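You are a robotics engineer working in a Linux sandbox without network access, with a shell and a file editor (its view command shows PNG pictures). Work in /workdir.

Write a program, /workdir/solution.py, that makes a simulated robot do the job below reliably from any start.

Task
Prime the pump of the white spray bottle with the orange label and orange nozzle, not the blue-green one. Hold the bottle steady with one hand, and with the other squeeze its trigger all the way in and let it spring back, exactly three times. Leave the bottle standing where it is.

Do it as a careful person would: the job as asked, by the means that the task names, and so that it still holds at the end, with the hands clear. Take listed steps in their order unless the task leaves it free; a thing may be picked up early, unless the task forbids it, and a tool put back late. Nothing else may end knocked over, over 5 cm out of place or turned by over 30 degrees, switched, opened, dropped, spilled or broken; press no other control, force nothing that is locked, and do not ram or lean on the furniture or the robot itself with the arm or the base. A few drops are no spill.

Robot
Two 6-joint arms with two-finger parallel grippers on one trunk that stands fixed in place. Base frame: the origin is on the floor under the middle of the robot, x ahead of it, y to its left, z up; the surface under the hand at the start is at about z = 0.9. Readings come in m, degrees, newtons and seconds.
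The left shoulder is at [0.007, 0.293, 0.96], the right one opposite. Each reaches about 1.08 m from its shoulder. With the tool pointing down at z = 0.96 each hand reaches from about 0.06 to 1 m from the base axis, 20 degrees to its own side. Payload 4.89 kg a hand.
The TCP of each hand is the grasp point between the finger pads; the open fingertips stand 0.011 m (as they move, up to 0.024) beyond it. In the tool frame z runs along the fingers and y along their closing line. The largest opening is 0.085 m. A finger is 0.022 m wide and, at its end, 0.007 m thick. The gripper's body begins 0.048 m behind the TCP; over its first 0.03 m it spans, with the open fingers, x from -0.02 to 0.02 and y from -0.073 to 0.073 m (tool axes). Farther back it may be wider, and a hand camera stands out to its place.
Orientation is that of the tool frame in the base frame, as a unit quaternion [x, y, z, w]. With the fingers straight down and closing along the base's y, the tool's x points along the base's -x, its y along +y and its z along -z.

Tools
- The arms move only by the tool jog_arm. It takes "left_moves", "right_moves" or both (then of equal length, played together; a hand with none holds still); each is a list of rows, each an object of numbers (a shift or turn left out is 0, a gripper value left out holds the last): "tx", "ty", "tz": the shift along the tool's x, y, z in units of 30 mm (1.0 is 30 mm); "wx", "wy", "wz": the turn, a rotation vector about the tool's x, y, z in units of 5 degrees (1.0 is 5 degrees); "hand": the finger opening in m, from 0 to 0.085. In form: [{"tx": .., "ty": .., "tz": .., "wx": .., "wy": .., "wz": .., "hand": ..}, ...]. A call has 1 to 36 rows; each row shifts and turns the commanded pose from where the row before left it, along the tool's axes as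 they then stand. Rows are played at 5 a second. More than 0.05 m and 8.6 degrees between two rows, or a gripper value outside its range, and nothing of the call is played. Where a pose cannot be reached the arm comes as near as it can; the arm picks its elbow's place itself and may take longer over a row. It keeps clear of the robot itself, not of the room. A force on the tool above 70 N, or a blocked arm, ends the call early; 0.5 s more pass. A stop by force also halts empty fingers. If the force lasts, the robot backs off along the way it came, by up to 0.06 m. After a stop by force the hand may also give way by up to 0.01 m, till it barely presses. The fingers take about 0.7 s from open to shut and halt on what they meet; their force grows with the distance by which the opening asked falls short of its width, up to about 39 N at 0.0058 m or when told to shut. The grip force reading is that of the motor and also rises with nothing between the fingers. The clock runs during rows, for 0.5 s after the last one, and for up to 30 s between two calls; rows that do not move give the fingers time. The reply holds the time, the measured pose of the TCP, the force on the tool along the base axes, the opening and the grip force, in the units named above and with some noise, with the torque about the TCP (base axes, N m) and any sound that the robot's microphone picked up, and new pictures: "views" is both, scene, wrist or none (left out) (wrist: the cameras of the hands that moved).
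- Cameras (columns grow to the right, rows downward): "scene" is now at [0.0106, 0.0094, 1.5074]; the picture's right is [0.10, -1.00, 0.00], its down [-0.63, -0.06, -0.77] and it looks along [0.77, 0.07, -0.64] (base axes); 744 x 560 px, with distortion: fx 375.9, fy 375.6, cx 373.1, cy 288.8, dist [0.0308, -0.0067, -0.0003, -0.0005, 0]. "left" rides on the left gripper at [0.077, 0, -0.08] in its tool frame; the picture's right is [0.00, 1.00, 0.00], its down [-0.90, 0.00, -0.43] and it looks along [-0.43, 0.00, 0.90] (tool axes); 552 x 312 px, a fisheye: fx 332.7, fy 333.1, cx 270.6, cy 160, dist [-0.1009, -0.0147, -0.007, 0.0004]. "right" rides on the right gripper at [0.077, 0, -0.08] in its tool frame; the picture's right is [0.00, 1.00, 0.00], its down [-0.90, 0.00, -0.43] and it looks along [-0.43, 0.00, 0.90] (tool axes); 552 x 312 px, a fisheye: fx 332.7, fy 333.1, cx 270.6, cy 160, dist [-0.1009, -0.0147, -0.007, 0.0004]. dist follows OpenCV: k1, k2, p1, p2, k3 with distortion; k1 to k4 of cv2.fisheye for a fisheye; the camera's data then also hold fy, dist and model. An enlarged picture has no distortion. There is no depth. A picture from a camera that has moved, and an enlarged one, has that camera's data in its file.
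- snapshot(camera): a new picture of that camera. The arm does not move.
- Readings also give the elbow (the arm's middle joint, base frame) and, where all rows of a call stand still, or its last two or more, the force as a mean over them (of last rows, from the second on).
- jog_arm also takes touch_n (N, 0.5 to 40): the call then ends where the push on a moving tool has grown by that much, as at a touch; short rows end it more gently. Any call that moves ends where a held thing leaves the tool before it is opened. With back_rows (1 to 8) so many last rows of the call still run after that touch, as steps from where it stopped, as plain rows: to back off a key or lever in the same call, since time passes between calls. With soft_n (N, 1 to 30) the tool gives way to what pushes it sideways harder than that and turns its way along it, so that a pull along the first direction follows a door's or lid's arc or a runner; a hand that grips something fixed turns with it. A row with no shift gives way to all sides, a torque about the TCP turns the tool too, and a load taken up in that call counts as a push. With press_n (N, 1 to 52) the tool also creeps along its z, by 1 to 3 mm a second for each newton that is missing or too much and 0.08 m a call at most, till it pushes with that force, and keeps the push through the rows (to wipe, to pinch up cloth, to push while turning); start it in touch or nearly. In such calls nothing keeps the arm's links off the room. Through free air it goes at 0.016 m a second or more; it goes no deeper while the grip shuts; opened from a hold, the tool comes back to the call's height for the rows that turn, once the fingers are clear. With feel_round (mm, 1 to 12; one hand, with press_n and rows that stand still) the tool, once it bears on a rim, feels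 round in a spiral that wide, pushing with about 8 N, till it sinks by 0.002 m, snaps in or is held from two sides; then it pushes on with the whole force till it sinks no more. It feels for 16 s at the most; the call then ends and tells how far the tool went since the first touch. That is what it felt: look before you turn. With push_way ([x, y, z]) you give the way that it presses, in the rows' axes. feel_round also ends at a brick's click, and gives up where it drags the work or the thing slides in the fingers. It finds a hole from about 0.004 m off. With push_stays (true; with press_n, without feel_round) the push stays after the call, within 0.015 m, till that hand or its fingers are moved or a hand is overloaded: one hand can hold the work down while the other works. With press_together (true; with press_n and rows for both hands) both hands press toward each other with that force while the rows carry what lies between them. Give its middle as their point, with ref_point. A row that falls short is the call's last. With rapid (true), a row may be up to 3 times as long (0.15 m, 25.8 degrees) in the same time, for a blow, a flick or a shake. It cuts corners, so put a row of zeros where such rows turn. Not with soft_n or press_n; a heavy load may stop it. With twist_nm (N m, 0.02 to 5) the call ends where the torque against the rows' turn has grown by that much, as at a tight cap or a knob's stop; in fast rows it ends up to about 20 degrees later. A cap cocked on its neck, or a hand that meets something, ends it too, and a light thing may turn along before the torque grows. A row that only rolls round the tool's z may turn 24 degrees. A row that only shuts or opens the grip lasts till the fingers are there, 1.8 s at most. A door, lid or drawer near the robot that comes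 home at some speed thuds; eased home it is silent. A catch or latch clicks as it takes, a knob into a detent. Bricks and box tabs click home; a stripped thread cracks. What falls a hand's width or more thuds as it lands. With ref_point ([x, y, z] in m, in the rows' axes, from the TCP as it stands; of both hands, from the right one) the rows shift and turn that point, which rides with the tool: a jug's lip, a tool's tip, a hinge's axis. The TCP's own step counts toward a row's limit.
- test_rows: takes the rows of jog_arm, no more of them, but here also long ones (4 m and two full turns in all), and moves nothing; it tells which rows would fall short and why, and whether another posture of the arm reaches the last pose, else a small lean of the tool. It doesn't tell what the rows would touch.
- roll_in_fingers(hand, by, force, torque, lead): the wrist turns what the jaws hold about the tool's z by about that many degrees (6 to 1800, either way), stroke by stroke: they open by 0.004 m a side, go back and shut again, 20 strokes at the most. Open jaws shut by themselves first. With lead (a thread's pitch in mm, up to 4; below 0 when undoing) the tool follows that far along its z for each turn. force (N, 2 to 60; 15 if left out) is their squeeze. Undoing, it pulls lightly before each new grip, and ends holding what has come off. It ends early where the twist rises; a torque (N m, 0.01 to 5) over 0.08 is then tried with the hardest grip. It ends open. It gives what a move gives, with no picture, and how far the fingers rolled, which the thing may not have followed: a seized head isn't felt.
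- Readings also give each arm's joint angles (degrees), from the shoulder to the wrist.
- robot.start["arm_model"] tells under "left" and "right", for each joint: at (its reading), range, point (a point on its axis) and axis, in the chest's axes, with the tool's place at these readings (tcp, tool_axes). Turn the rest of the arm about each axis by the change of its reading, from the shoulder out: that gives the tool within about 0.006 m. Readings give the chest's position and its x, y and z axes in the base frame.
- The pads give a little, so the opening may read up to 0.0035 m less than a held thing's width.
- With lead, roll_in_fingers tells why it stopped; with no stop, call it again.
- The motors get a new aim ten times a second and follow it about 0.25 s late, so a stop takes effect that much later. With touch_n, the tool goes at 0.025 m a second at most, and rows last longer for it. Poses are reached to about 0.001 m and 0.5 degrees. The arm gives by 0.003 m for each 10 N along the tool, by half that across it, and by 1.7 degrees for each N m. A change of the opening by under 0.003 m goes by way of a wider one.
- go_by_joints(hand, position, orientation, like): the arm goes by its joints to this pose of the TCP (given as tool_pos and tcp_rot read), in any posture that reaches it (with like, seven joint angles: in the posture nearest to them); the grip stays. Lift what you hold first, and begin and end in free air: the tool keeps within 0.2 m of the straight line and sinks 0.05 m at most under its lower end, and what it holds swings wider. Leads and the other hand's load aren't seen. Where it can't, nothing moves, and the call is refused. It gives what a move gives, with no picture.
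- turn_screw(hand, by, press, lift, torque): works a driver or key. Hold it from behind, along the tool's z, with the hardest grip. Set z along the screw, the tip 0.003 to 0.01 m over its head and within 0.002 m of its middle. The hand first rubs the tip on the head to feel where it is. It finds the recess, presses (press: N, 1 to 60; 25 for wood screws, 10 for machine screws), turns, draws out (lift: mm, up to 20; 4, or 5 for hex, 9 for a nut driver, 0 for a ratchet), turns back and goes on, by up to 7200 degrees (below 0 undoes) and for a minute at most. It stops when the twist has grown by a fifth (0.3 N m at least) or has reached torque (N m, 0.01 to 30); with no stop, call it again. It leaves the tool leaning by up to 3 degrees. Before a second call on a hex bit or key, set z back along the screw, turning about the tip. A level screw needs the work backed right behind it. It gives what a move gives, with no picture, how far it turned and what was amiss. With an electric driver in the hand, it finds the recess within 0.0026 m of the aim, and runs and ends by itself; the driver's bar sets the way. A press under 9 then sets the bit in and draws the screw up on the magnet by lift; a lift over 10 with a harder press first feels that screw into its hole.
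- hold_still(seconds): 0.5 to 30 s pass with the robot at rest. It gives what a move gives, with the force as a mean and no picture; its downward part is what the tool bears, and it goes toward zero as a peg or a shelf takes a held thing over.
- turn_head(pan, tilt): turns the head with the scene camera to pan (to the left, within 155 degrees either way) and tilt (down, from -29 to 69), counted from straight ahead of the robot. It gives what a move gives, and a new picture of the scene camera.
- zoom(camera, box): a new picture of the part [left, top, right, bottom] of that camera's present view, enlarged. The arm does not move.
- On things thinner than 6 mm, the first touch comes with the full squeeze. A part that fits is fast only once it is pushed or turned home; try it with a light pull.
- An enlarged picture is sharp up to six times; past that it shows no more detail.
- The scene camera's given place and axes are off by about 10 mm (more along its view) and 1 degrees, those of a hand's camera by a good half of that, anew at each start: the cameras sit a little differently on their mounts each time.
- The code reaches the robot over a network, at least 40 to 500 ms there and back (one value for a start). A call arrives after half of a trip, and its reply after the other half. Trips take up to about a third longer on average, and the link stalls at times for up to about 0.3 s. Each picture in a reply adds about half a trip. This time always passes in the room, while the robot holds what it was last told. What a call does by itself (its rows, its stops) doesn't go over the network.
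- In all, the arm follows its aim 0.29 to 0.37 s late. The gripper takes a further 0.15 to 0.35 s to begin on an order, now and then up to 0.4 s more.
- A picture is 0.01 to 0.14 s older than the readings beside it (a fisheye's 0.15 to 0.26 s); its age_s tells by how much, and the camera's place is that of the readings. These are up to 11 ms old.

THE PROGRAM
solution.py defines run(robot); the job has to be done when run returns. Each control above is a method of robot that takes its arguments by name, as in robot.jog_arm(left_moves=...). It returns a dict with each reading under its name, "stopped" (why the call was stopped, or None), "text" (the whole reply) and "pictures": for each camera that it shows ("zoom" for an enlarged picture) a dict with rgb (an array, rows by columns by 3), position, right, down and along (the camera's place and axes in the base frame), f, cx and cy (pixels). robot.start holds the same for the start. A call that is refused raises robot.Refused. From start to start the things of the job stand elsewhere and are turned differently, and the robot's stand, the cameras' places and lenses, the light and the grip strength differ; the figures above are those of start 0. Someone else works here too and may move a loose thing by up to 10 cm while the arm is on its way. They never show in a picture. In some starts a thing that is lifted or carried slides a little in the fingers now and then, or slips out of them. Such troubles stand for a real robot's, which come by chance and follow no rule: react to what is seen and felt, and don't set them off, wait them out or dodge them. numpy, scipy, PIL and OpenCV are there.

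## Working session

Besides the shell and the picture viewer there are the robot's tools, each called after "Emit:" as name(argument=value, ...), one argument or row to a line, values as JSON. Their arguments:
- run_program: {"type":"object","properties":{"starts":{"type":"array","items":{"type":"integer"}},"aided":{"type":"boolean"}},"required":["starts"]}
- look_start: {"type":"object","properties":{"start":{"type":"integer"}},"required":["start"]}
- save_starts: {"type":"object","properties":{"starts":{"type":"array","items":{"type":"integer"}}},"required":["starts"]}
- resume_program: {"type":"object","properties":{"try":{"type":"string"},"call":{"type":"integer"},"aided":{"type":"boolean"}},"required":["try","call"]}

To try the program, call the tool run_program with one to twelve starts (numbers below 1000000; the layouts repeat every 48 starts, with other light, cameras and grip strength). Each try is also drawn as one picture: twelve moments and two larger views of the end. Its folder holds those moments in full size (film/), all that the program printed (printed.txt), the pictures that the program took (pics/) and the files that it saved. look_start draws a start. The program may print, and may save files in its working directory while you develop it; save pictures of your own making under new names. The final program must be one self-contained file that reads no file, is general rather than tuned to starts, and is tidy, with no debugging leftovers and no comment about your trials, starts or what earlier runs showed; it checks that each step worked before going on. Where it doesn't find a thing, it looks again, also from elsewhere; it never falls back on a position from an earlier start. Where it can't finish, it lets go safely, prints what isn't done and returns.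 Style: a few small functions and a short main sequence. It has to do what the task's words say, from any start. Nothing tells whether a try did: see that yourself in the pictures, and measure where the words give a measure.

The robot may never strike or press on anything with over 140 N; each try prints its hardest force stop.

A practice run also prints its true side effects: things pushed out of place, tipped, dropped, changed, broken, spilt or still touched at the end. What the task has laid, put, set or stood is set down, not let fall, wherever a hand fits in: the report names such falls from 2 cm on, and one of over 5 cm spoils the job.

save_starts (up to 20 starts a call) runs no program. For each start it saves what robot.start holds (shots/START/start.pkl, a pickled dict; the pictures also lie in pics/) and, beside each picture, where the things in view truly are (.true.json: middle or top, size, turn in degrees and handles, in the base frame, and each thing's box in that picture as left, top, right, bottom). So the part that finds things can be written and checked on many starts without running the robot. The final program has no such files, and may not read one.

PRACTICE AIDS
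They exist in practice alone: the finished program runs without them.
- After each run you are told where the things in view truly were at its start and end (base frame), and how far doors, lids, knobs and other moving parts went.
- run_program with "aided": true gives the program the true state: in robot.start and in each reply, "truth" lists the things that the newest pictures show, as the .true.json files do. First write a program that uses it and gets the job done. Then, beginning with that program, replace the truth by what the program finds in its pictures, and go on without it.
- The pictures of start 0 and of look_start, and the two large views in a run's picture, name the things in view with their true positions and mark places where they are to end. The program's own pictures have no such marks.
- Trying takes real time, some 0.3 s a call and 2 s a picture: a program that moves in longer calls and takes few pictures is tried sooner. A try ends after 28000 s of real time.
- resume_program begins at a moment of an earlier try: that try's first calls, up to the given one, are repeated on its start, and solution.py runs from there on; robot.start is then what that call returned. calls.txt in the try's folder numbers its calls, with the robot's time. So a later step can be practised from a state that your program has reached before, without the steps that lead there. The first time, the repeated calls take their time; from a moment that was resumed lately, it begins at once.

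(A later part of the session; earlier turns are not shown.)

Emit:
resume_program(
  try="runs/015_start54",
  call=36,
)

```text
start 54: the program ran to its end; ended at 97 s after 3 calls; force stops 0; side effects: degreaser is still touched; picture: runs/016_start54/film.png
truly, at the start (base frame, m): degreasing spray middle [0.851, -0.023, 1.035], turned -58.0 degrees; degreasing spray trigger middle [0.831, 0.008, 1.125], turned to -0.0 degrees (shut 0.0, open 20.0); jar lid middle [0.805, -0.16, 0.979], turned -90.0 degrees; sample jar middle [0.805, -0.16, 0.941], turned -90.0 degrees; cardboard box middle [0.805, -0.335, 0.944], turned -95.0 degrees; cable tie middle [0.745, -0.503, 0.902], turned -90.0 degrees
truly, at the end (base frame, m): degreasing spray middle [0.851, -0.023, 1.035], turned -58.0 degrees; degreasing spray trigger middle [0.833, 0.008, 1.126], turned to -0.0 degrees (shut 0.0, open 20.0); print button middle [0.853, 0.09, 0.976], slid to -0.0 (shut 0.0, open 0.002); jar lid middle [0.805, -0.16, 0.979], turned -90.0 degrees; label roll middle [0.965, -0.01, 0.929], turned 180.0 degrees; printer lid middle [0.933, 0.12, 0.98], turned to -0.0 degrees (shut 0.0, open 105.0); sample jar middle [0.805, -0.16, 0.941], turned -90.0 degrees; label printer middle [0.885, 0.12, 0.937], turned -90.0 degrees; right workbench drawer middle [0.853, -0.179, 0.778], slid to 0.0 (shut 0.0, open 0.415); cardboard box middle [0.805, -0.335, 0.944], turned -95.0 degrees; shop rag middle [1.163, 0.016, 0.9]; ink pad middle [0.835, 0.3, 0.908], turned -90.0 degrees; middle left fixings cabinet drawer middle [1.21, -0.231, 1.035], slid to 0.0 (shut 0.0, open 0.125); safety goggles middle [1.145, 0.28, 0.937], turned -90.0 degrees; wing nut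 middle [1.211, -0.231, 1.018], turned -90.0 degrees; top left fixings cabinet drawer middle [1.21, -0.231, 1.132], slid to 0.0 (shut 0.0, open 0.125)
truly, parts that move: degreasing spray trigger turns from 0 (shut) to 20 (open) degrees: -0 at the start, -0 to 20 on the way, -0 at the end; print button slides from 0 (shut) to 2 (open) mm: -0 at the start, -0 to -0 on the way, -0 at the end; printer lid turns from 0 (shut) to 105 (open) degrees: -0 at the start, -0 to -0 on the way, -0 at the end; right workbench drawer slides from 0 (shut) to 415 (open) mm: 0 at the start, 0 to 0 on the way, 0 at the end; middle left fixings cabinet drawer slides from 0 (shut) to 125 (open) mm: 0 at the start, 0 to 0 on the way, 0 at the end; top left fixings cabinet drawer slides from 0 (shut) to 125 (open) mm: 0 at the start, 0 to 0 on the way, 0 at the end; bottom left fixings cabinet drawer slides from 0 (shut) to 125 (open) mm: 0 at the start, 0 to 0 on the way, 0 at the end
{'time_s': 88.9, 'stopped': None, 'heard': 'click', 'right_finger_gap': 0.0488, 'right_grasp_force': 41.2, 'left_finger_gap': 0.0423, 'left_grasp_force': 42.4, 'right_wrist_force': [-2.6, -3.1, 0.3], 'left_wrist_force': [3.8, 1.7, 0.1]}
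{'time_s': 92.2, 'stopped': None, 'heard': None, 'right_finger_gap': 0.0852, 'right_grasp_force': 0.0, 'left_finger_gap': 0.0423, 'left_grasp_force': 42.0, 'right_wrist_force': [-0.1, -0.7, 0.3], 'left_wrist_force': [-1.1, 1.6, 0.8]}
time_s: 92.2
left_tool_pos: [0.8509, -0.0217, 1.0541]
left_tcp_rot: [0.616, -0.344, 0.619, 0.346]
left_wrist_force: [-1.1, 1.6, 0.8]
left_mean force: [1.21, -0.09, 0.57]
left_torque: [-0.06, -0.19, 0.02]
left_finger_gap: 0.0423
left_grasp_force: 42.0
left_joint angles: [8.6, 47.1, 0.0, 57.2, 14.7, -40.2, 0.4]
left_elbow: [0.3688, 0.3671, 1.2483]
right_tool_pos: [0.845, -0.0204, 1.1015]
right_tcp_rot: [-0.235, 0.784, 0.145, 0.556]
right_wrist_force: [-0.1, -0.7, 0.3]
right_mean force: [-1.29, 0.53, -0.33]
right_torque: [0.0, 0.01, 0.0]
right_finger_gap: 0.0852
right_grasp_force: 0.0
right_joint angles: [13.7, 39.0, 0.0, 81.7, 189.8, 73.6, -8.2]
right_elbow: [0.3195, -0.3472, 1.2915]
right joints allow a turn about the tool's z of: [180.0, -160.0]
chest position: [0.0002, -0.0001, 0.9599]
chest axes: [[1.0, 0.0, 0.0], [0.0, 1.0, 0.0], [0.0, 0.0, 1.0]]
head pan, tilt: [-19.2, 38.7]
{'time_s': 94.5, 'stopped': None, 'heard': None, 'right_finger_gap': 0.0852, 'right_grasp_force': 0.1, 'left_finger_gap': 0.0423, 'left_grasp_force': 42.4, 'right_wrist_force': [0.7, -0.2, -0.3], 'left_wrist_force': [0.1, 1.6, 1.1]}
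{'time_s': 96.8, 'stopped': None, 'heard': None, 'right_finger_gap': 0.0852, 'right_grasp_force': 0.0, 'left_finger_gap': 0.0423, 'left_grasp_force': 42.3, 'right_wrist_force': [-0.4, -0.6, -0.5], 'left_wrist_force': [-0.7, 0.9, -0.3]}
```

```bash
cd /workdir && cat > solution.py <<'EOF'
def run(robot):
    def show(tag, r, t0):
        print(tag, "%.1f" % (r["time_s"] - t0), r.get("stopped"), r.get("heard"), r["right_finger_gap"], r["right_grasp_force"])
        return r["time_s"]
    t = show("start", robot.start, 0)
    t = show("wait", robot.jog_arm(right_moves=[{}] * 4), t)
    for i in range(25):
        r = robot.jog_arm(right_moves=[{"hand": g} for g in (0.07, 0.063, 0.056, 0.049, 0.042, 0.03)] + [{}] * 4)
        t = show("shut", r, t)
        gap = r["right_finger_gap"]
        r = robot.jog_arm(right_moves=[{"hand": min(0.085, gap + s)} for s in (0.005, 0.012, 0.022, 0.085)] + [{}] * 4)
        t = show("open", r, t)
        if r["right_finger_gap"] < 0.084:
            t = show("  wait", robot.jog_arm(right_moves=[{}] * 4), t)
EOF
```

```text
(no output)
```

Emit:
resume_program(
  try="runs/015_start54",
  call=37,
)

```text
start 54: the program ran to its end; ended at 281 s after 51 calls; force stops 0; side effects: degreaser is still touched; picture: runs/017_start54/film.png
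truly, at the start (base frame, m): degreasing spray middle [0.851, -0.023, 1.035], turned -58.0 degrees; degreasing spray trigger middle [0.831, 0.008, 1.125], turned to -0.0 degrees (shut 0.0, open 20.0); jar lid middle [0.805, -0.16, 0.979], turned -90.0 degrees; sample jar middle [0.805, -0.16, 0.941], turned -90.0 degrees; cardboard box middle [0.805, -0.335, 0.944], turned -95.0 degrees; cable tie middle [0.745, -0.503, 0.902], turned -90.0 degrees
truly, at the end (base frame, m): degreasing spray middle [0.853, -0.023, 1.035], turned -58.0 degrees; degreasing spray trigger middle [0.835, 0.008, 1.126], turned to -0.0 degrees (shut 0.0, open 20.0); print button middle [0.853, 0.09, 0.976], slid to -0.0 (shut 0.0, open 0.002); label roll middle [0.965, -0.01, 0.929], turned 180.0 degrees; printer lid middle [0.933, 0.12, 0.98], turned to -0.0 degrees (shut 0.0, open 105.0); label printer middle [0.885, 0.12, 0.937], turned -90.0 degrees; sample jar middle [0.805, -0.16, 0.941], turned -90.0 degrees; right workbench drawer middle [0.853, -0.179, 0.778], slid to 0.0 (shut 0.0, open 0.415); cardboard box middle [0.805, -0.335, 0.944], turned -95.0 degrees; shop rag middle [1.163, 0.016, 0.9]; ink pad middle [0.835, 0.3, 0.908], turned -90.0 degrees; middle left fixings cabinet drawer middle [1.21, -0.231, 1.035], slid to 0.0 (shut 0.0, open 0.125); safety goggles middle [1.145, 0.28, 0.937], turned -90.0 degrees; wing nut middle [1.211, -0.231, 1.018], turned -90.0 degrees; top left fixings cabinet drawer middle [1.21, -0.231, 1.132], slid to 0.0 (shut 0.0, open 0.125); bottom left fixings cabinet drawer middle [1.21, -0.231, 0.938], slid to 0.0 (shut 0.0, open 0.125)
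truly, parts that move: degreasing spray trigger turns from 0 (shut) to 20 (open) degrees: -0 at the start, -0 to 20 on the way, -0 at the end; print button slides from 0 (shut) to 2 (open) mm: -0 at the start, -0 to -0 on the way, -0 at the end; printer lid turns from 0 (shut) to 105 (open) degrees: -0 at the start, -0 to -0 on the way, -0 at the end; right workbench drawer slides from 0 (shut) to 415 (open) mm: 0 at the start, 0 to 0 on the way, 0 at the end; middle left fixings cabinet drawer slides from 0 (shut) to 125 (open) mm: 0 at the start, 0 to 0 on the way, 0 at the end; top left fixings cabinet drawer slides from 0 (shut) to 125 (open) mm: 0 at the start, 0 to 0 on the way, 0 at the end; bottom left fixings cabinet drawer slides from 0 (shut) to 125 (open) mm: 0 at the start, 0 to 0 on the way, 0 at the end
start 92.1 None None 0.0852 0.0
wait 1.5 None None 0.0852 0.1
shut 4.2 None click 0.0488 40.6
open 2.9 None None 0.0853 0.1
shut 4.1 None click 0.0485 43.6
open 3.1 None None 0.0854 0.2
shut 4.1 None click 0.0487 44.0
open 4.1 None click 0.085 0.1
shut 3.8 None click 0.0487 42.9
open 3.7 None None 0.0851 0.1
shut 4.2 None click 0.0489 40.8
open 2.9 None None 0.085 0.1
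shut 4.0 None click 0.0487 43.0
open 3.5 None None 0.085 0.1
shut 4.1 None click 0.0489 40.6
open 3.5 None None 0.0853 0.1
shut 4.1 None click 0.0484 43.6
open 3.5 None None 0.085 0.1
shut 4.1 None click 0.0483 43.2
open 3.7 None None 0.0851 0.1
shut 3.7 None click 0.0487 44.2
open 3.4 None None 0.0854 0.0
shut 4.1 None click 0.0489 41.6
open 3.3 None None 0.0847 0.0
shut 3.8 None click 0.0485 43.3
open 3.5 None None 0.085 0.1
shut 4.2 None click 0.0484 41.7
open 3.7 None None 0.085 0.1
shut 4.3 None click 0.0488 42.2
open 3.3 None None 0.085 0.0
shut 5.2 None click 0.0485 43.3
open 3.4 None None 0.085 0.0
shut 4.3 None click 0.049 42.7
open 3.3 None None 0.0853 0.0
shut 4.6 None click 0.0482 41.3
open 3.3 None None 0.0854 0.1
shut 4.7 None click 0.0485 40.8
open 3.8 None None 0.0851 0.2
shut 4.2 None click 0.0486 39.9
open 3.0 None None 0.0851 0.0
shut 2.2 stopped in row 3 (right hand): the held thing left the tool; the commanded pose is now the measured one None 0.0559 7.0
open 2.9 None None 0.0851 0.1
shut 4.1 None click 0.0483 43.8
open 4.0 None None 0.0853 0.1
shut 3.9 None click 0.0474 43.8
open 3.3 None None 0.0853 0.0
shut 4.3 None click 0.0472 43.3
open 3.1 None None 0.085 0.0
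shut 4.1 None click 0.0474 41.9
open 3.3 None None 0.0852 0.1
shut 4.1 None click 0.0474 41.7
open 3.5 None None 0.0852 0.0
```

```bash
cd /workdir && ls dev runs | head -120; grep -il click runs/*/printed.txt | wc -l; grep -i -B1 -A1 click runs/013_start57/printed.txt | cut -c1-220 | head -30
```

```text
dev:
a_head.py
b_plan.py
b_plan_old.py
build.sh
c_move.py
cmp.py
d_truth.py
e1.py
e2.py
e3.py
e4.py
e5.py
e6.py
e7.py
e8.py
final.py
fits.pkl
kin.py
lib.py
lst.py
lst2.py
m1.png
m2.png
m_main.py
mont.py
p_see.py
plan0.py
plan1.py
plans.txt
r.png
r2.png
rect.py
stat.py
t1.py
t10.py
t11.py
t12.py
t13.py
t14.py
t15.py
t16.py
t2.py
t3.py
t4.py
t5.py
t6.py
t7.py
t8.py
t9.py
top.py
v1.py
v10.py
v2.py
v3.py
v4.py
v5.py
v6.py
v7.py
v8.py
v9.py
vlib.py
z_fault.py
z_log.py

runs:
003_start4
004_start20
005_start6
006_start6
007_start6
008_start20
009_start34
009_start6
010_start0
010_start1
010_start12
010_start13
010_start19
010_start2
010_start3
010_start5
010_start7
010_start8
011_start1
011_start20
011_start26
011_start4
012_start49
012_start52
012_start55
012_start68
012_start74
012_start76
013_start116
013_start57
013_start58
013_start60
013_start69
013_start71
013_start77
013_start83
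014_start108
014_start50
014_start78
015_start48
015_start54
015_start62
016_start54
017_start54
15
```

```bash
cd /workdir && grep -i click runs/*/printed.txt | cut -c1-260 | head -70; cat dev/z_log.py
```

```text
runs/006_start6/printed.txt:push t=46.5 trig 11.7 [0.854, -0.026, 1.036] -58.0 2 gap 0.0854 grip 0.0 Fs [ 1.7 -8.6 -1.6] Fh [ 2.1 10.5 -0.5] pos [ 0.2 20.4 -0.2] hgap 0.0463 28.7 ['heard: click']
runs/006_start6/printed.txt:g0.054 t=64.6 trig 12.0 [0.854, -0.024, 1.036] -58.0 1 gap 0.0568 grip 8.2 Fs [ 0.5 -5.  -3.8] Fh [1.9 6.2 2.2] pos [-0.   3.8 -1. ] hgap 0.0459 28.9 ['heard: click']
runs/009_start34/printed.txt:  squeezed t=70.3 [0.773, -0.039, 1.035] yaw 122.0 tilt 1 trig 20.0 | hold gap 0.0433 grip 32.0 F [ 0.1 -4.4  2.2] | squeeze gap 0.0517 grip 32.5 F [ 0.8  1.6 -3.1] ['heard: click']
runs/009_start34/printed.txt:  squeezed t=87.0 [0.773, -0.039, 1.035] yaw 123.0 tilt 0 trig 20.0 | hold gap 0.0427 grip 31.8 F [ 0.4 -3.6  2.1] | squeeze gap 0.0505 grip 32.6 F [ 0.9  1.7 -2.5] ['heard: click']
runs/009_start34/printed.txt:  squeezed t=103.4 [0.773, -0.039, 1.035] yaw 123.0 tilt 0 trig 20.0 | hold gap 0.0427 grip 31.7 F [ 0.9 -3.5 -0.8] | squeeze gap 0.0494 grip 32.5 F [ 1.3  2.3 -2. ] ['heard: click']
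runs/009_start34/printed.txt:  squeezed t=120.2 [0.771, -0.039, 1.035] yaw 122.0 tilt 1 trig 20.0 | hold gap 0.0427 grip 30.9 F [ 2.3  0.7 -2.5] | squeeze gap 0.049 grip 33.5 F [ 0.  -1.8 -1.3] ['heard: click']
runs/009_start34/printed.txt:  squeezed t=136.4 [0.771, -0.039, 1.035] yaw 123.0 tilt 1 trig 20.0 | hold gap 0.0427 grip 30.6 F [ 3.5  0.3 -3.2] | squeeze gap 0.0449 grip 29.7 F [ 0.9 -0.5 -1.5] ['heard: click']
runs/009_start6/printed.txt:  squeezed t=70.6 [0.852, -0.023, 1.035] yaw -58.0 tilt 0 trig 20.0 | hold gap 0.0429 grip 28.2 F [ 2.8 -5.  -1.2] | squeeze gap 0.0507 grip 27.7 F [ 1.1 -1.4 -4.1] ['heard: click']
runs/009_start6/printed.txt:  squeezed t=86.4 [0.852, -0.021, 1.035] yaw -60.0 tilt 1 trig 20.0 | hold gap 0.0423 grip 27.4 F [ 4.3 -5.  -2.6] | squeeze gap 0.0508 grip 28.1 F [ 0.9 -2.1 -5. ] ['heard: click']
runs/010_start0/printed.txt:squeezed t=82.9 [0.684, -0.055, 1.035] yaw 179.0 tilt 1 trig 20.0 | hold gap 0.0421 grip 36.3 F [2.1 4.6 3.1] | squeeze gap 0.0491 grip 37.0 F [ 1.6 -5.8 -3.5] ['heard: click']
runs/010_start0/printed.txt:squeezed t=90.0 [0.684, -0.055, 1.035] yaw 179.0 tilt 1 trig 20.0 | hold gap 0.0421 grip 37.0 F [3.  4.7 1. ] | squeeze gap 0.0492 grip 36.5 F [ 1.6 -3.4 -4.1] ['heard: click']
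runs/010_start1/printed.txt:squeezed t=83.3 [0.959, -0.121, 1.035] yaw 134.0 tilt 0 trig 20.0 | hold gap 0.0451 grip 28.9 F [ 3.1 -4.2  3.1] | squeeze gap 0.0503 grip 27.8 F [ 0.6  1.1 -2.8] ['heard: click']
runs/010_start1/printed.txt:squeezed t=90.5 [0.961, -0.12, 1.035] yaw 137.0 tilt 0 trig 20.0 | hold gap 0.0438 grip 30.5 F [ 3.4 -4.4  1.6] | squeeze gap 0.0509 grip 27.8 F [ 1.4  2.6 -5.9] ['heard: click']
runs/010_start12/printed.txt:squeezed t=92.3 [0.608, -0.097, 1.035] yaw -101.0 tilt 1 trig 20.0 | hold gap 0.0551 grip 19.4 F [ 4.   4.4 -1.3] | squeeze gap 0.0503 grip 23.4 F [-0.4 -0.9 -3.4] ['heard: click']
runs/010_start12/printed.txt:squeezed t=99.9 [0.608, -0.097, 1.035] yaw -101.0 tilt 1 trig 20.0 | hold gap 0.055 grip 23.3 F [ 6.1  3.6 -1. ] | squeeze gap 0.0503 grip 23.3 F [-0.4 -1.7 -3.3] ['heard: click']
runs/010_start13/printed.txt:squeezed t=84.1 [0.712, 0.102, 1.035] yaw -101.0 tilt 0 trig 20.0 | hold gap 0.0434 grip 33.4 F [3.7 3.8 3.2] | squeeze gap 0.0499 grip 36.9 F [ 1.3 -2.9 -4. ] ['heard: click']
runs/010_start13/printed.txt:squeezed t=91.8 [0.712, 0.101, 1.035] yaw -102.0 tilt 0 trig 20.0 | hold gap 0.0434 grip 32.3 F [3.4 4.2 1.2] | squeeze gap 0.049 grip 36.8 F [ 1.6 -1.1 -4.7] ['heard: click']
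runs/010_start19/printed.txt:squeezed t=76.9 [0.666, 0.113, 1.035] yaw 110.0 tilt 0 trig 20.0 | hold gap 0.048 grip 35.9 F [ 5.9 -2.9  1.4] | squeeze gap 0.0495 grip 39.5 F [-0.7 -0.2 -3.6] ['heard: click']
runs/010_start19/printed.txt:squeezed t=84.3 [0.666, 0.113, 1.035] yaw 111.0 tilt 0 trig 20.0 | hold gap 0.048 grip 43.0 F [ 4.4 -2.7  1.2] | squeeze gap 0.0491 grip 41.6 F [-0.1 -1.  -2.1] ['heard: click']
runs/010_start2/printed.txt:squeezed t=92.6 [0.87, -0.134, 1.035] yaw -26.0 tilt 0 trig 20.0 | hold gap 0.0416 grip 21.3 F [ 1.3 -3.   0.2] | squeeze gap 0.0515 grip 22.5 F [ 0.8 -1.1 -4.3] ['heard: click']
runs/010_start2/printed.txt:squeezed t=100.0 [0.87, -0.134, 1.035] yaw -26.0 tilt 0 trig 20.0 | hold gap 0.0416 grip 21.1 F [ 2.1 -2.6 -1. ] | squeeze gap 0.0518 grip 22.8 F [ 0.8 -1.3 -2.3] ['heard: click']
runs/010_start3/printed.txt:squeezed t=78.5 [0.815, -0.165, 1.035] yaw 116.0 tilt 0 trig 20.0 | hold gap 0.0418 grip 39.5 F [ 1.7 -6.3 -1.1] | squeeze gap 0.0522 grip 41.6 F [ 2.8 -1.  -6.5] ['heard: click']
runs/010_start3/printed.txt:squeezed t=85.8 [0.816, -0.165, 1.035] yaw 116.0 tilt 1 trig 20.0 | hold gap 0.0418 grip 40.1 F [ 1.6 -4.3 -0.9] | squeeze gap 0.0512 grip 39.6 F [ 0.5  2.  -3.9] ['heard: click']
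runs/010_start5/printed.txt:squeezed t=78.5 [0.73, -0.061, 1.035] yaw 106.0 tilt 0 trig 20.0 | hold gap 0.0436 grip 34.1 F [ 2.7 -2.9 -1.8] | squeeze gap 0.0529 grip 35.2 F [-0.4 -1.6 -2.9] ['heard: click']
runs/010_start5/printed.txt:squeezed t=86.4 [0.73, -0.061, 1.035] yaw 106.0 tilt 0 trig 20.0 | hold gap 0.0436 grip 33.0 F [ 3.5 -3.4 -0.2] | squeeze gap 0.0527 grip 35.3 F [ 1.4 -0.5 -4.3] ['heard: click']
runs/010_start7/printed.txt:squeezed t=84.8 [0.982, -0.134, 1.035] yaw 8.0 tilt 1 trig 20.0 | hold gap 0.0496 grip 20.3 F [4.1 0.  1.5] | squeeze gap 0.0484 grip 22.2 F [-0.3 -0.9 -0.7] ['heard: click']
runs/010_start7/printed.txt:squeezed t=92.6 [0.981, -0.134, 1.035] yaw 8.0 tilt 1 trig 20.0 | hold gap 0.0492 grip 20.1 F [4.2 0.4 1. ] | squeeze gap 0.0481 grip 20.8 F [ 0.4  1.5 -0.9] ['heard: click']
runs/010_start8/printed.txt:squeezed t=77.3 [0.701, 0.032, 1.035] yaw 28.0 tilt 0 trig 20.0 | hold gap 0.042 grip 28.7 F [ 1.5  5.4 -2.7] | squeeze gap 0.0508 grip 29.5 F [ 1.1  3.6 -4.3] ['heard: click']
runs/010_start8/printed.txt:squeezed t=85.0 [0.701, 0.032, 1.035] yaw 28.0 tilt 0 trig 20.0 | hold gap 0.042 grip 28.4 F [0.9 4.6 0.3] | squeeze gap 0.0498 grip 26.3 F [ 2.   0.5 -4.1] ['heard: click']
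runs/016_start54/printed.txt:{'time_s': 88.9, 'stopped': None, 'heard': 'click', 'right_finger_gap': 0.0488, 'right_grasp_force': 41.2, 'left_finger_gap': 0.0423, 'left_grasp_force': 42.4, 'right_wrist_force': [-2.6, -3.1, 0.3], 'left_wrist_force': [3.8, 1.7, 
runs/017_start54/printed.txt:shut 4.2 None click 0.0488 40.6
runs/017_start54/printed.txt:shut 4.1 None click 0.0485 43.6
runs/017_start54/printed.txt:shut 4.1 None click 0.0487 44.0
runs/017_start54/printed.txt:open 4.1 None click 0.085 0.1
runs/017_start54/printed.txt:shut 3.8 None click 0.0487 42.9
runs/017_start54/printed.txt:shut 4.2 None click 0.0489 40.8
runs/017_start54/printed.txt:shut 4.0 None click 0.0487 43.0
runs/017_start54/printed.txt:shut 4.1 None click 0.0489 40.6
runs/017_start54/printed.txt:shut 4.1 None click 0.0484 43.6
runs/017_start54/printed.txt:shut 4.1 None click 0.0483 43.2
runs/017_start54/printed.txt:shut 3.7 None click 0.0487 44.2
runs/017_start54/printed.txt:shut 4.1 None click 0.0489 41.6
runs/017_start54/printed.txt:shut 3.8 None click 0.0485 43.3
runs/017_start54/printed.txt:shut 4.2 None click 0.0484 41.7
runs/017_start54/printed.txt:shut 4.3 None click 0.0488 42.2
runs/017_start54/printed.txt:shut 5.2 None click 0.0485 43.3
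runs/017_start54/printed.txt:shut 4.3 None click 0.049 42.7
runs/017_start54/printed.txt:shut 4.6 None click 0.0482 41.3
runs/017_start54/printed.txt:shut 4.7 None click 0.0485 40.8
runs/017_start54/printed.txt:shut 4.2 None click 0.0486 39.9
runs/017_start54/printed.txt:shut 4.1 None click 0.0483 43.8
runs/017_start54/printed.txt:shut 3.9 None click 0.0474 43.8
runs/017_start54/printed.txt:shut 4.3 None click 0.0472 43.3
runs/017_start54/printed.txt:shut 4.1 None click 0.0474 41.9
runs/017_start54/printed.txt:shut 4.1 None click 0.0474 41.7


# ---- dev logging
import pickle
np.set_printoptions(precision=4,suppress=True,linewidth=170)
LOG=open('log.txt','w'); DATA=[]
def log(*a): print(*a,file=LOG,flush=True)
_do,_look,_again,_plan,_fingers,_run,_survey=Rig.do,Rig.look,look_again,make_plan,set_fingers,run,survey
def do(self,control,may_stop=False,**a):
    r=_do(self,control,may_stop,**a)
    if r.get('stopped'): log('STOPPED',control,r['stopped'])
    return r
def look(self,c):
    p=_look(self,c); DATA.append(dict(cam=c,pic=p,t=self.now['time_s'],truth=self.now.get('truth'))); return p
Rig.do,Rig.look=do,look
def show(k): return '%s h%.1f'%(k.bottle[:3],np.degrees(k.bottle[3]))
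def survey(rig):
    k=_survey(rig); log('survey',show(k)); return k
def look_again(rig,known,hands,turn=0.02):
    try: k=_again(rig,known,hands,turn)
    finally:
        for d in DATA[-len(hands):]:
            s=sight(d['pic'],known.bottle[:3],0); d['known']=tuple(known)
            m=[m for m in (.85,.9,.93,.96) if sight(d['pic'],known.bottle[:3],m)][-1:] if s else None
            log('   ',d['cam'],s and difference(s.bottle,known.bottle)*[1000,1000,1000,57.3],m)
    log('again t=%.0f'%rig.now['time_s'],show(k)); return k
def make_plan(arms,b):
    p=_plan(arms,b); log('plan',p and [(g.hand,g.job,int(g.bearing),g.pitch,g.roll,g.height,g.camera_up) for g in p]); return p
def set_fingers(rig,hand,gaps):
    c=_fingers(rig,hand,gaps); log('fingers',hand,round(gaps[-1],3),'gap',rig.gap(hand),'grip',rig.now[hand+'_grasp_force'],'F',rig.now[hand+'_wrist_force'],c); return c
def run(robot):
    try: _run(robot)
    finally: pickle.dump(DATA,open('data.pkl','wb'))
```

```bash
cd /workdir && cut -c1-190 runs/006_start6/printed.txt | head -70; echo; grep -h "^fingers" runs/01[1-4]*/log.txt | awk '{print ($3>0.08?"open":($3==0?"hold":"squeeze")), $NF}' | sort | uniq -c; grep "^fingers" runs/01[1-4]*/log.txt | awk '$3==0.03{print $1,$5,$7,$NF}' | cut -c6- | sed 's/log.txt:fingers//' | paste - - -
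```

```text
start t=27.5 trig -0.0 [0.852, -0.023, 1.035] -58.0 0 gap 0.0855 grip 0.0 Fs [-0.4  0.2  0. ] Fh [ 0.3  0.1 -1.6] pos [0. 0. 0.] hgap 0.0463 28.8 []
push t=29.3 trig -0.0 [0.852, -0.023, 1.035] -58.0 0 gap 0.0855 grip 0.0 Fs [-0.5 -0.1  0.4] Fh [ 0.9 -0.3 -0.9] pos [-0.   1.5 -0.2] hgap 0.0463 28.8 []
push t=30.9 trig -0.0 [0.852, -0.023, 1.035] -58.0 0 gap 0.0855 grip 0.1 Fs [ 0.6 -0.4 -0.1] Fh [0.6 0.1 0.1] pos [-0.2  4.3 -0.4] hgap 0.0463 29.0 []
push t=32.5 trig -0.0 [0.852, -0.023, 1.035] -58.0 0 gap 0.0855 grip 0.1 Fs [-0.7 -0.1 -0.2] Fh [ 0.2 -0.2 -0.2] pos [0.2 6.5 0.2] hgap 0.0463 29.0 []
push t=34.0 trig -0.0 [0.852, -0.023, 1.035] -58.0 0 gap 0.0855 grip 0.0 Fs [-0.   0.3  0.4] Fh [-0.5  0.3 -1.3] pos [0.3 7.7 0.1] hgap 0.0463 28.9 []
push t=35.6 trig -0.0 [0.852, -0.023, 1.035] -58.0 0 gap 0.0855 grip 0.2 Fs [ 1.1 -2.9  0.6] Fh [0.6 3.2 0.4] pos [ 0.3  9.4 -0.3] hgap 0.0463 28.3 []
push t=37.1 trig -0.0 [0.852, -0.024, 1.035] -58.0 1 gap 0.0855 grip 0.2 Fs [ 2.2 -4.6  0.2] Fh [ 0.6  3.8 -1.1] pos [ 0.7 10.5 -0.5] hgap 0.0463 29.0 []
push t=38.7 trig 2.1 [0.853, -0.024, 1.035] -58.0 1 gap 0.0855 grip 0.9 Fs [ 2.  -5.5 -0.2] Fh [ 1.  5. -1.] pos [ 0.7 12.2 -0. ] hgap 0.0463 28.4 []
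push t=40.3 trig 3.1 [0.853, -0.025, 1.036] -58.0 1 gap 0.0855 grip 0.4 Fs [ 0.1 -6.2 -0.1] Fh [ 1.2  7.5 -0.6] pos [ 1.  14.  -0.4] hgap 0.0463 28.2 []
push t=41.8 trig 6.3 [0.853, -0.025, 1.036] -58.0 1 gap 0.0854 grip 0.4 Fs [ 1.6 -7.9 -0.9] Fh [1.5 9.  0.2] pos [ 0.5 16.  -0.1] hgap 0.0463 28.9 []
push t=43.4 trig 7.7 [0.853, -0.026, 1.036] -58.0 1 gap 0.0854 grip 0.9 Fs [ 1.8 -8.1  0.1] Fh [ 0.4  8.3 -0. ] pos [ 0.3 16.9 -0.5] hgap 0.0463 28.3 []
push t=45.0 trig 9.5 [0.853, -0.026, 1.036] -58.0 1 gap 0.0854 grip 0.7 Fs [ 2.2 -9.4  0. ] Fh [1.9 8.2 0.3] pos [ 0.4 18.7 -0.4] hgap 0.0463 28.7 []
push t=46.5 trig 11.7 [0.854, -0.026, 1.036] -58.0 2 gap 0.0854 grip 0.0 Fs [ 1.7 -8.6 -1.6] Fh [ 2.1 10.5 -0.5] pos [ 0.2 20.4 -0.2] hgap 0.0463 28.7 ['heard: click']
push t=48.1 trig 13.8 [0.854, -0.027, 1.036] -58.0 2 gap 0.0854 grip 1.0 Fs [ 2.6 -9.3 -0.7] Fh [ 1.9 11.9 -1.5] pos [ 0.1 22.2 -0.6] hgap 0.0463 28.5 []
push t=49.7 trig 15.6 [0.854, -0.027, 1.036] -58.0 2 gap 0.0854 grip 0.5 Fs [  2.  -10.1  -0.4] Fh [ 1.6 12.4 -0.6] pos [ 0.4 24.2 -0.4] hgap 0.0463 28.6 []
back t=52.2 trig -0.0 [0.852, -0.023, 1.035] -58.0 0 gap 0.0852 grip 0.0 Fs [-0.8  0.6  0.1] Fh [ 0.3 -0.6 -0.7] pos [0.5 0.9 0.2] hgap 0.0459 28.6 []
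ctr t=53.8 trig -0.0 [0.852, -0.023, 1.035] -58.0 0 gap 0.0852 grip 0.1 Fs [ 0.2 -0.6  0.3] Fh [-0.6 -0.1 -0.7] pos [0.5 2.1 0. ] hgap 0.0459 28.8 []
g0.070 t=56.2 trig -0.0 [0.852, -0.023, 1.035] -58.0 0 gap 0.0709 grip 1.2 Fs [ 0.7 -1.6 -1.2] Fh [ 0.4  1.6 -0.5] pos [ 0.8  1.6 -0.2] hgap 0.0459 28.5 []
g0.066 t=58.3 trig -0.0 [0.853, -0.023, 1.035] -58.0 1 gap 0.0668 grip 2.3 Fs [ 0.5 -3.7 -1.6] Fh [1.  2.9 0.7] pos [ 0.9  0.6 -0.8] hgap 0.0459 28.5 []
g0.062 t=60.7 trig -0.0 [0.853, -0.024, 1.035] -58.0 1 gap 0.0631 grip 3.4 Fs [ 1.1 -5.1 -2.7] Fh [2.1 4.3 1.7] pos [ 0.9 -0.1 -0.8] hgap 0.0459 28.7 []
g0.058 t=62.7 trig 5.2 [0.853, -0.024, 1.035] -58.0 1 gap 0.0603 grip 6.1 Fs [-0.  -4.8 -1.6] Fh [0.8 4.2 2.4] pos [ 0.3  1.6 -0.9] hgap 0.0459 28.5 []
g0.054 t=64.6 trig 12.0 [0.854, -0.024, 1.036] -58.0 1 gap 0.0568 grip 8.2 Fs [ 0.5 -5.  -3.8] Fh [1.9 6.2 2.2] pos [-0.   3.8 -1. ] hgap 0.0459 28.9 ['heard: click']
g0.050 t=66.6 trig 18.7 [0.854, -0.024, 1.036] -58.0 1 gap 0.0536 grip 10.1 Fs [-0.6 -4.9 -4.3] Fh [2.6 7.3 3.8] pos [ 0.2  5.8 -1. ] hgap 0.0459 28.6 []
g0.046 t=69.2 trig 20.0 [0.854, -0.025, 1.036] -57.0 2 gap 0.0527 grip 17.0 Fs [ 0.6 -5.7 -4.5] Fh [3.7 8.5 3.5] pos [ 0.3  7.4 -0.9] hgap 0.0459 28.6 []
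g0.042 t=71.2 trig 20.0 [0.854, -0.025, 1.036] -57.0 2 gap 0.0527 grip 28.2 Fs [-0.1 -7.3 -1.1] Fh [2.9 8.5 2.2] pos [ 0.3  7.5 -0.7] hgap 0.0459 28.8 []
g0.000 t=73.1 trig 20.0 [0.854, -0.025, 1.036] -57.0 2 gap 0.0527 grip 28.0 Fs [-1.3 -5.7 -3.2] Fh [4.3 6.7 2.2] pos [ 0.3  7.7 -0.6] hgap 0.0459 28.7 []
g0.075 t=76.9 trig -0.0 [0.852, -0.024, 1.035] -57.0 1 gap 0.0752 grip 0.8 Fs [-0.1 -2.5  1.3] Fh [ 1.7  1.9 -2.6] pos [-0.   5.6 -0.7] hgap 0.0459 28.2 []

     23 hold False
      3 hold []
     77 open False
     12 open ['heard']
      3 squeeze False
     51 squeeze True
      9 squeeze ['heard']
011_start1/ 0.0505 30.0 ['heard']	011_start1/ 0.0495 29.9 ['heard']	011_start1/ 0.0487 30.2 ['heard']
011_start20/ 0.0489 27.6 ['heard']	011_start20/ 0.0493 27.8 ['heard']	011_start20/ 0.049 27.2 ['heard']
011_start4/ 0.0509 24.0 ['heard']	011_start4/ 0.0504 24.4 ['heard']	011_start4/ 0.0493 24.5 ['heard']
012_start49/ 0.0504 38.2 True	012_start49/ 0.0489 38.0 True	012_start49/ 0.048 38.3 True
012_start52/ 0.0492 31.1 True	012_start52/ 0.0492 30.8 True	012_start52/ 0.0488 31.0 True
012_start55/ 0.0489 41.0 True	012_start55/ 0.0486 40.8 True	012_start55/ 0.0488 41.0 True
012_start68/ 0.0495 39.9 True	012_start68/ 0.049 41.3 True	012_start68/ 0.0487 38.3 True
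012_start74/ 0.0491 24.3 True	012_start74/ 0.0492 24.3 True	012_start74/ 0.0491 24.7 True
012_start76/ 0.0514 18.6 True	012_start76/ 0.0507 19.4 True	012_start76/ 0.0498 19.7 True
013_start116/ 0.0454 36.3 True	013_start116/ 0.0424 35.7 True	013_start116/ 0.0428 35.9 True
013_start57/ 0.0505 36.8 True	013_start57/ 0.0487 39.6 True	013_start57/ 0.0478 39.9 True
013_start58/ 0.051 22.2 True	013_start58/ 0.0505 22.5 True	013_start58/ 0.0493 22.4 True
013_start60/ 0.0495 35.4 True	013_start60/ 0.0496 34.6 True	013_start60/ 0.0492 35.7 True
013_start69/ 0.0502 25.5 True	013_start69/ 0.05 25.4 True	013_start69/ 0.0491 25.5 True
013_start71/ 0.0515 21.8 True	013_start71/ 0.0508 22.1 True	013_start71/ 0.05 22.5 True
013_start77/ 0.05 25.2 True	013_start77/ 0.049 25.5 True	013_start77/ 0.0486 25.0 True
013_start83/ 0.0487 34.2 True	013_start83/ 0.0449 32.4 True	013_start83/ 0.0423 31.2 True
014_start108/ 0.0294 0.1 False	014_start108/ 0.0489 31.9 True	014_start108/ 0.0498 31.5 True
014_start108/ 0.0497 31.6 True	014_start50/ 0.0301 0.0 False	014_start50/ 0.0519 26.5 True
014_start50/ 0.0504 26.9 True	014_start50/ 0.0497 26.7 True	014_start78/ 0.0302 0.1 False
014_start78/ 0.0513 19.7 True	014_start78/ 0.0501 21.3 True	014_start78/ 0.0491 20.9 True
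```

```bash
cd /workdir && cat > solution.py <<'EOF'
def run(robot):
    T = [robot.start["time_s"]]
    def go(rows):
        r = robot.jog_arm(right_moves=rows)
        s = "%.1fs %s%s %.4f %.0fN" % (r["time_s"] - T[0], "STOP " if r.get("stopped") else "", r.get("heard") or "-", r["right_finger_gap"], r["right_grasp_force"])
        T[0] = r["time_s"]
        return s, r
    W = [{}] * 5
    s, r = go([{"hand": 0.03}] + W + [{"hand": 0.085}] + W + [{"hand": 0.03}] + W + [{"hand": 0.085}] + W)
    print("two in one call:", s, [l for l in r["text"].splitlines() if "hear" in l])
    for i in range(45):
        print(go([{"hand": 0.03}] + W)[0], "|", go([{"hand": 0.085}] + W)[0])
EOF
```

```text
(no output)
```

Emit:
resume_program(
  try="runs/015_start54",
  call=37,
)

```text
start 54: the program ran to its end; ended at 331 s after 91 calls; force stops 0; side effects: degreaser is still touched; picture: runs/018_start54/film.png
truly, at the start (base frame, m): degreasing spray middle [0.851, -0.023, 1.035], turned -58.0 degrees; degreasing spray trigger middle [0.831, 0.008, 1.125], turned to -0.0 degrees (shut 0.0, open 20.0); jar lid middle [0.805, -0.16, 0.979], turned -90.0 degrees; sample jar middle [0.805, -0.16, 0.941], turned -90.0 degrees; cardboard box middle [0.805, -0.335, 0.944], turned -95.0 degrees; cable tie middle [0.745, -0.503, 0.902], turned -90.0 degrees
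truly, at the end (base frame, m): degreasing spray middle [0.851, -0.023, 1.035], turned -58.0 degrees; degreasing spray trigger middle [0.833, 0.009, 1.125], turned to -0.0 degrees (shut 0.0, open 20.0); print button middle [0.853, 0.09, 0.976], slid to -0.0 (shut 0.0, open 0.002); label roll middle [0.965, -0.01, 0.929], turned 180.0 degrees; printer lid middle [0.933, 0.12, 0.98], turned to -0.0 degrees (shut 0.0, open 105.0); label printer middle [0.885, 0.12, 0.937], turned -90.0 degrees; sample jar middle [0.805, -0.16, 0.941], turned -90.0 degrees; right workbench drawer middle [0.853, -0.179, 0.778], slid to 0.0 (shut 0.0, open 0.415); cardboard box middle [0.805, -0.335, 0.944], turned -95.0 degrees; shop rag middle [1.163, 0.016, 0.9]; ink pad middle [0.835, 0.3, 0.908], turned -90.0 degrees; middle left fixings cabinet drawer middle [1.21, -0.231, 1.035], slid to 0.0 (shut 0.0, open 0.125); safety goggles middle [1.145, 0.28, 0.937], turned -90.0 degrees; wing nut middle [1.211, -0.231, 1.018], turned -90.0 degrees; top left fixings cabinet drawer middle [1.21, -0.231, 1.132], slid to 0.0 (shut 0.0, open 0.125); bottom left fixings cabinet drawer middle [1.21, -0.231, 0.938], slid to 0.0 (shut 0.0, open 0.125)
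truly, parts that move: degreasing spray trigger turns from 0 (shut) to 20 (open) degrees: -0 at the start, -0 to 20 on the way, -0 at the end; print button slides from 0 (shut) to 2 (open) mm: -0 at the start, -0 to -0 on the way, -0 at the end; printer lid turns from 0 (shut) to 105 (open) degrees: -0 at the start, -0 to -0 on the way, -0 at the end; right workbench drawer slides from 0 (shut) to 415 (open) mm: 0 at the start, 0 to 0 on the way, 0 at the end; middle left fixings cabinet drawer slides from 0 (shut) to 125 (open) mm: 0 at the start, 0 to 0 on the way, 0 at the end; top left fixings cabinet drawer slides from 0 (shut) to 125 (open) mm: 0 at the start, 0 to 0 on the way, 0 at the end; bottom left fixings cabinet drawer slides from 0 (shut) to 125 (open) mm: 0 at the start, 0 to 0 on the way, 0 at the end
two in one call: 8.1s click, click 0.0848 0N ['heard: click, click']
2.7s click 0.0487 44N | 2.5s - 0.0853 0N
2.7s click 0.0483 45N | 2.5s - 0.0852 0N
2.6s click 0.0488 45N | 2.5s - 0.0852 0N
2.5s click 0.0488 45N | 2.5s - 0.0854 0N
2.5s click 0.0488 45N | 2.5s - 0.0852 0N
2.7s click 0.0488 45N | 2.7s - 0.0851 0N
2.7s click 0.0489 45N | 2.5s - 0.0852 0N
2.6s click 0.0482 44N | 2.5s - 0.0852 0N
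2.5s click 0.0488 45N | 2.5s - 0.0850 0N
2.5s click 0.0483 45N | 2.7s - 0.0851 0N
2.5s click 0.0488 45N | 2.5s - 0.0848 0N
2.7s click 0.0491 44N | 2.5s - 0.0850 0N
2.5s click 0.0488 45N | 2.5s - 0.0846 0N
2.7s click 0.0487 45N | 2.5s - 0.0850 0N
2.7s click 0.0488 45N | 2.5s - 0.0849 0N
2.7s click 0.0489 44N | 2.5s - 0.0853 0N
2.6s click 0.0485 45N | 2.5s - 0.0853 0N
2.7s click 0.0488 45N | 2.5s - 0.0848 0N
2.5s click 0.0485 45N | 2.9s - 0.0852 0N
2.7s click 0.0488 45N | 2.5s - 0.0851 0N
2.5s click 0.0487 45N | 2.4s - 0.0855 0N
2.5s click 0.0489 45N | 2.5s - 0.0850 0N
2.5s click 0.0489 45N | 2.3s - 0.0851 0N
2.5s click 0.0489 45N | 2.7s - 0.0852 0N
2.7s click 0.0488 45N | 2.5s - 0.0850 0N
2.5s click 0.0485 44N | 2.9s - 0.0854 0N
2.5s click 0.0489 45N | 2.5s - 0.0848 0N
2.7s click 0.0491 45N | 2.5s - 0.0845 0N
2.5s click 0.0487 45N | 2.4s - 0.0851 0N
2.5s click 0.0487 45N | 2.5s - 0.0852 0N
2.5s click 0.0490 44N | 2.5s - 0.0852 0N
2.7s click 0.0488 44N | 2.5s - 0.0848 0N
2.7s click 0.0493 45N | 2.5s - 0.0848 0N
2.6s click 0.0493 45N | 2.5s - 0.0845 0N
2.5s click 0.0492 45N | 2.5s - 0.0850 0N
2.7s click 0.0486 45N | 2.5s - 0.0850 0N
2.7s click 0.0488 45N | 2.5s - 0.0850 0N
2.5s click 0.0490 45N | 2.6s - 0.0848 0N
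2.7s click 0.0484 45N | 2.5s - 0.0853 0N
2.9s click 0.0491 45N | 2.3s - 0.0849 0N
2.7s click 0.0488 45N | 2.5s - 0.0852 0N
2.5s click 0.0489 45N | 2.5s - 0.0853 0N
2.7s click 0.0490 45N | 2.5s - 0.0850 0N
2.7s click 0.0488 44N | 2.5s - 0.0852 0N
2.7s click 0.0494 44N | 2.5s - 0.0848 0N
```

```bash
cd /workdir && cat > solution.py <<'EOF'
def run(robot):
    T = [robot.start["time_s"]]
    def go(gaps, wait):
        r = robot.jog_arm(right_moves=[{"hand": g} for g in gaps] + [{}] * wait)
        dt, T[0] = r["time_s"] - T[0], r["time_s"]
        return round(dt, 1), str(r.get("heard")).count("click"), r["right_finger_gap"], r["right_grasp_force"], bool(r.get("stopped"))
    for name, n in (("single", 130), ("stepped", 90)):
        odd = 0
        for i in range(n):
            a = go([0.03], 4)
            b = go([0.085] if name == "single" else [min(0.085, a[2] + s) for s in (0.005, 0.012, 0.022, 0.085)], 4)
            if a[1] != 1 or b[1] or a[3] < 30 or b[2] < 0.084 or a[4] or b[4]:
                odd += 1
                print(name, i, a, b, go([], 4))
        print(name, odd, "odd of", n)
EOF
```

```text
(no output)
```

Emit:
resume_program(
  try="runs/015_start54",
  call=37,
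)

```text
start 54: the program ran to its end; ended at 1236 s after 440 calls; force stops 0; side effects: degreaser is still touched; picture: runs/019_start54/film.png
truly, at the start (base frame, m): degreasing spray middle [0.851, -0.023, 1.035], turned -58.0 degrees; degreasing spray trigger middle [0.831, 0.008, 1.125], turned to -0.0 degrees (shut 0.0, open 20.0); jar lid middle [0.805, -0.16, 0.979], turned -90.0 degrees; sample jar middle [0.805, -0.16, 0.941], turned -90.0 degrees; cardboard box middle [0.805, -0.335, 0.944], turned -95.0 degrees; cable tie middle [0.745, -0.503, 0.902], turned -90.0 degrees
truly, at the end (base frame, m): degreasing spray middle [0.852, -0.023, 1.035], turned -58.0 degrees; degreasing spray trigger middle [0.832, 0.008, 1.125], turned to -0.0 degrees (shut 0.0, open 20.0); print button middle [0.853, 0.09, 0.976], slid to -0.0 (shut 0.0, open 0.002); label roll middle [0.965, -0.01, 0.929], turned 180.0 degrees; printer lid middle [0.933, 0.12, 0.98], turned to -0.0 degrees (shut 0.0, open 105.0); sample jar middle [0.805, -0.16, 0.941], turned -90.0 degrees; label printer middle [0.885, 0.12, 0.937], turned -90.0 degrees; right workbench drawer middle [0.853, -0.179, 0.778], slid to 0.0 (shut 0.0, open 0.415); cardboard box middle [0.805, -0.335, 0.944], turned -95.0 degrees; shop rag middle [1.163, 0.016, 0.9]; ink pad middle [0.835, 0.3, 0.908], turned -90.0 degrees; middle left fixings cabinet drawer middle [1.21, -0.231, 1.035], slid to 0.0 (shut 0.0, open 0.125); safety goggles middle [1.145, 0.28, 0.937], turned -90.0 degrees; wing nut middle [1.211, -0.231, 1.018], turned -90.0 degrees; top left fixings cabinet drawer middle [1.21, -0.231, 1.132], slid to 0.0 (shut 0.0, open 0.125); bottom left fixings cabinet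 drawer middle [1.21, -0.231, 0.938], slid to 0.0 (shut 0.0, open 0.125)
truly, parts that move: degreasing spray trigger turns from 0 (shut) to 20 (open) degrees: -0 at the start, -0 to 20 on the way, -0 at the end; print button slides from 0 (shut) to 2 (open) mm: -0 at the start, -0 to -0 on the way, -0 at the end; printer lid turns from 0 (shut) to 105 (open) degrees: -0 at the start, -0 to -0 on the way, -0 at the end; right workbench drawer slides from 0 (shut) to 415 (open) mm: 0 at the start, 0 to 0 on the way, 0 at the end; middle left fixings cabinet drawer slides from 0 (shut) to 125 (open) mm: 0 at the start, 0 to 0 on the way, 0 at the end; top left fixings cabinet drawer slides from 0 (shut) to 125 (open) mm: 0 at the start, 0 to 0 on the way, 0 at the end; bottom left fixings cabinet drawer slides from 0 (shut) to 125 (open) mm: 0 at the start, 0 to 0 on the way, 0 at the end
single 0 odd of 130
stepped 0 odd of 90
```

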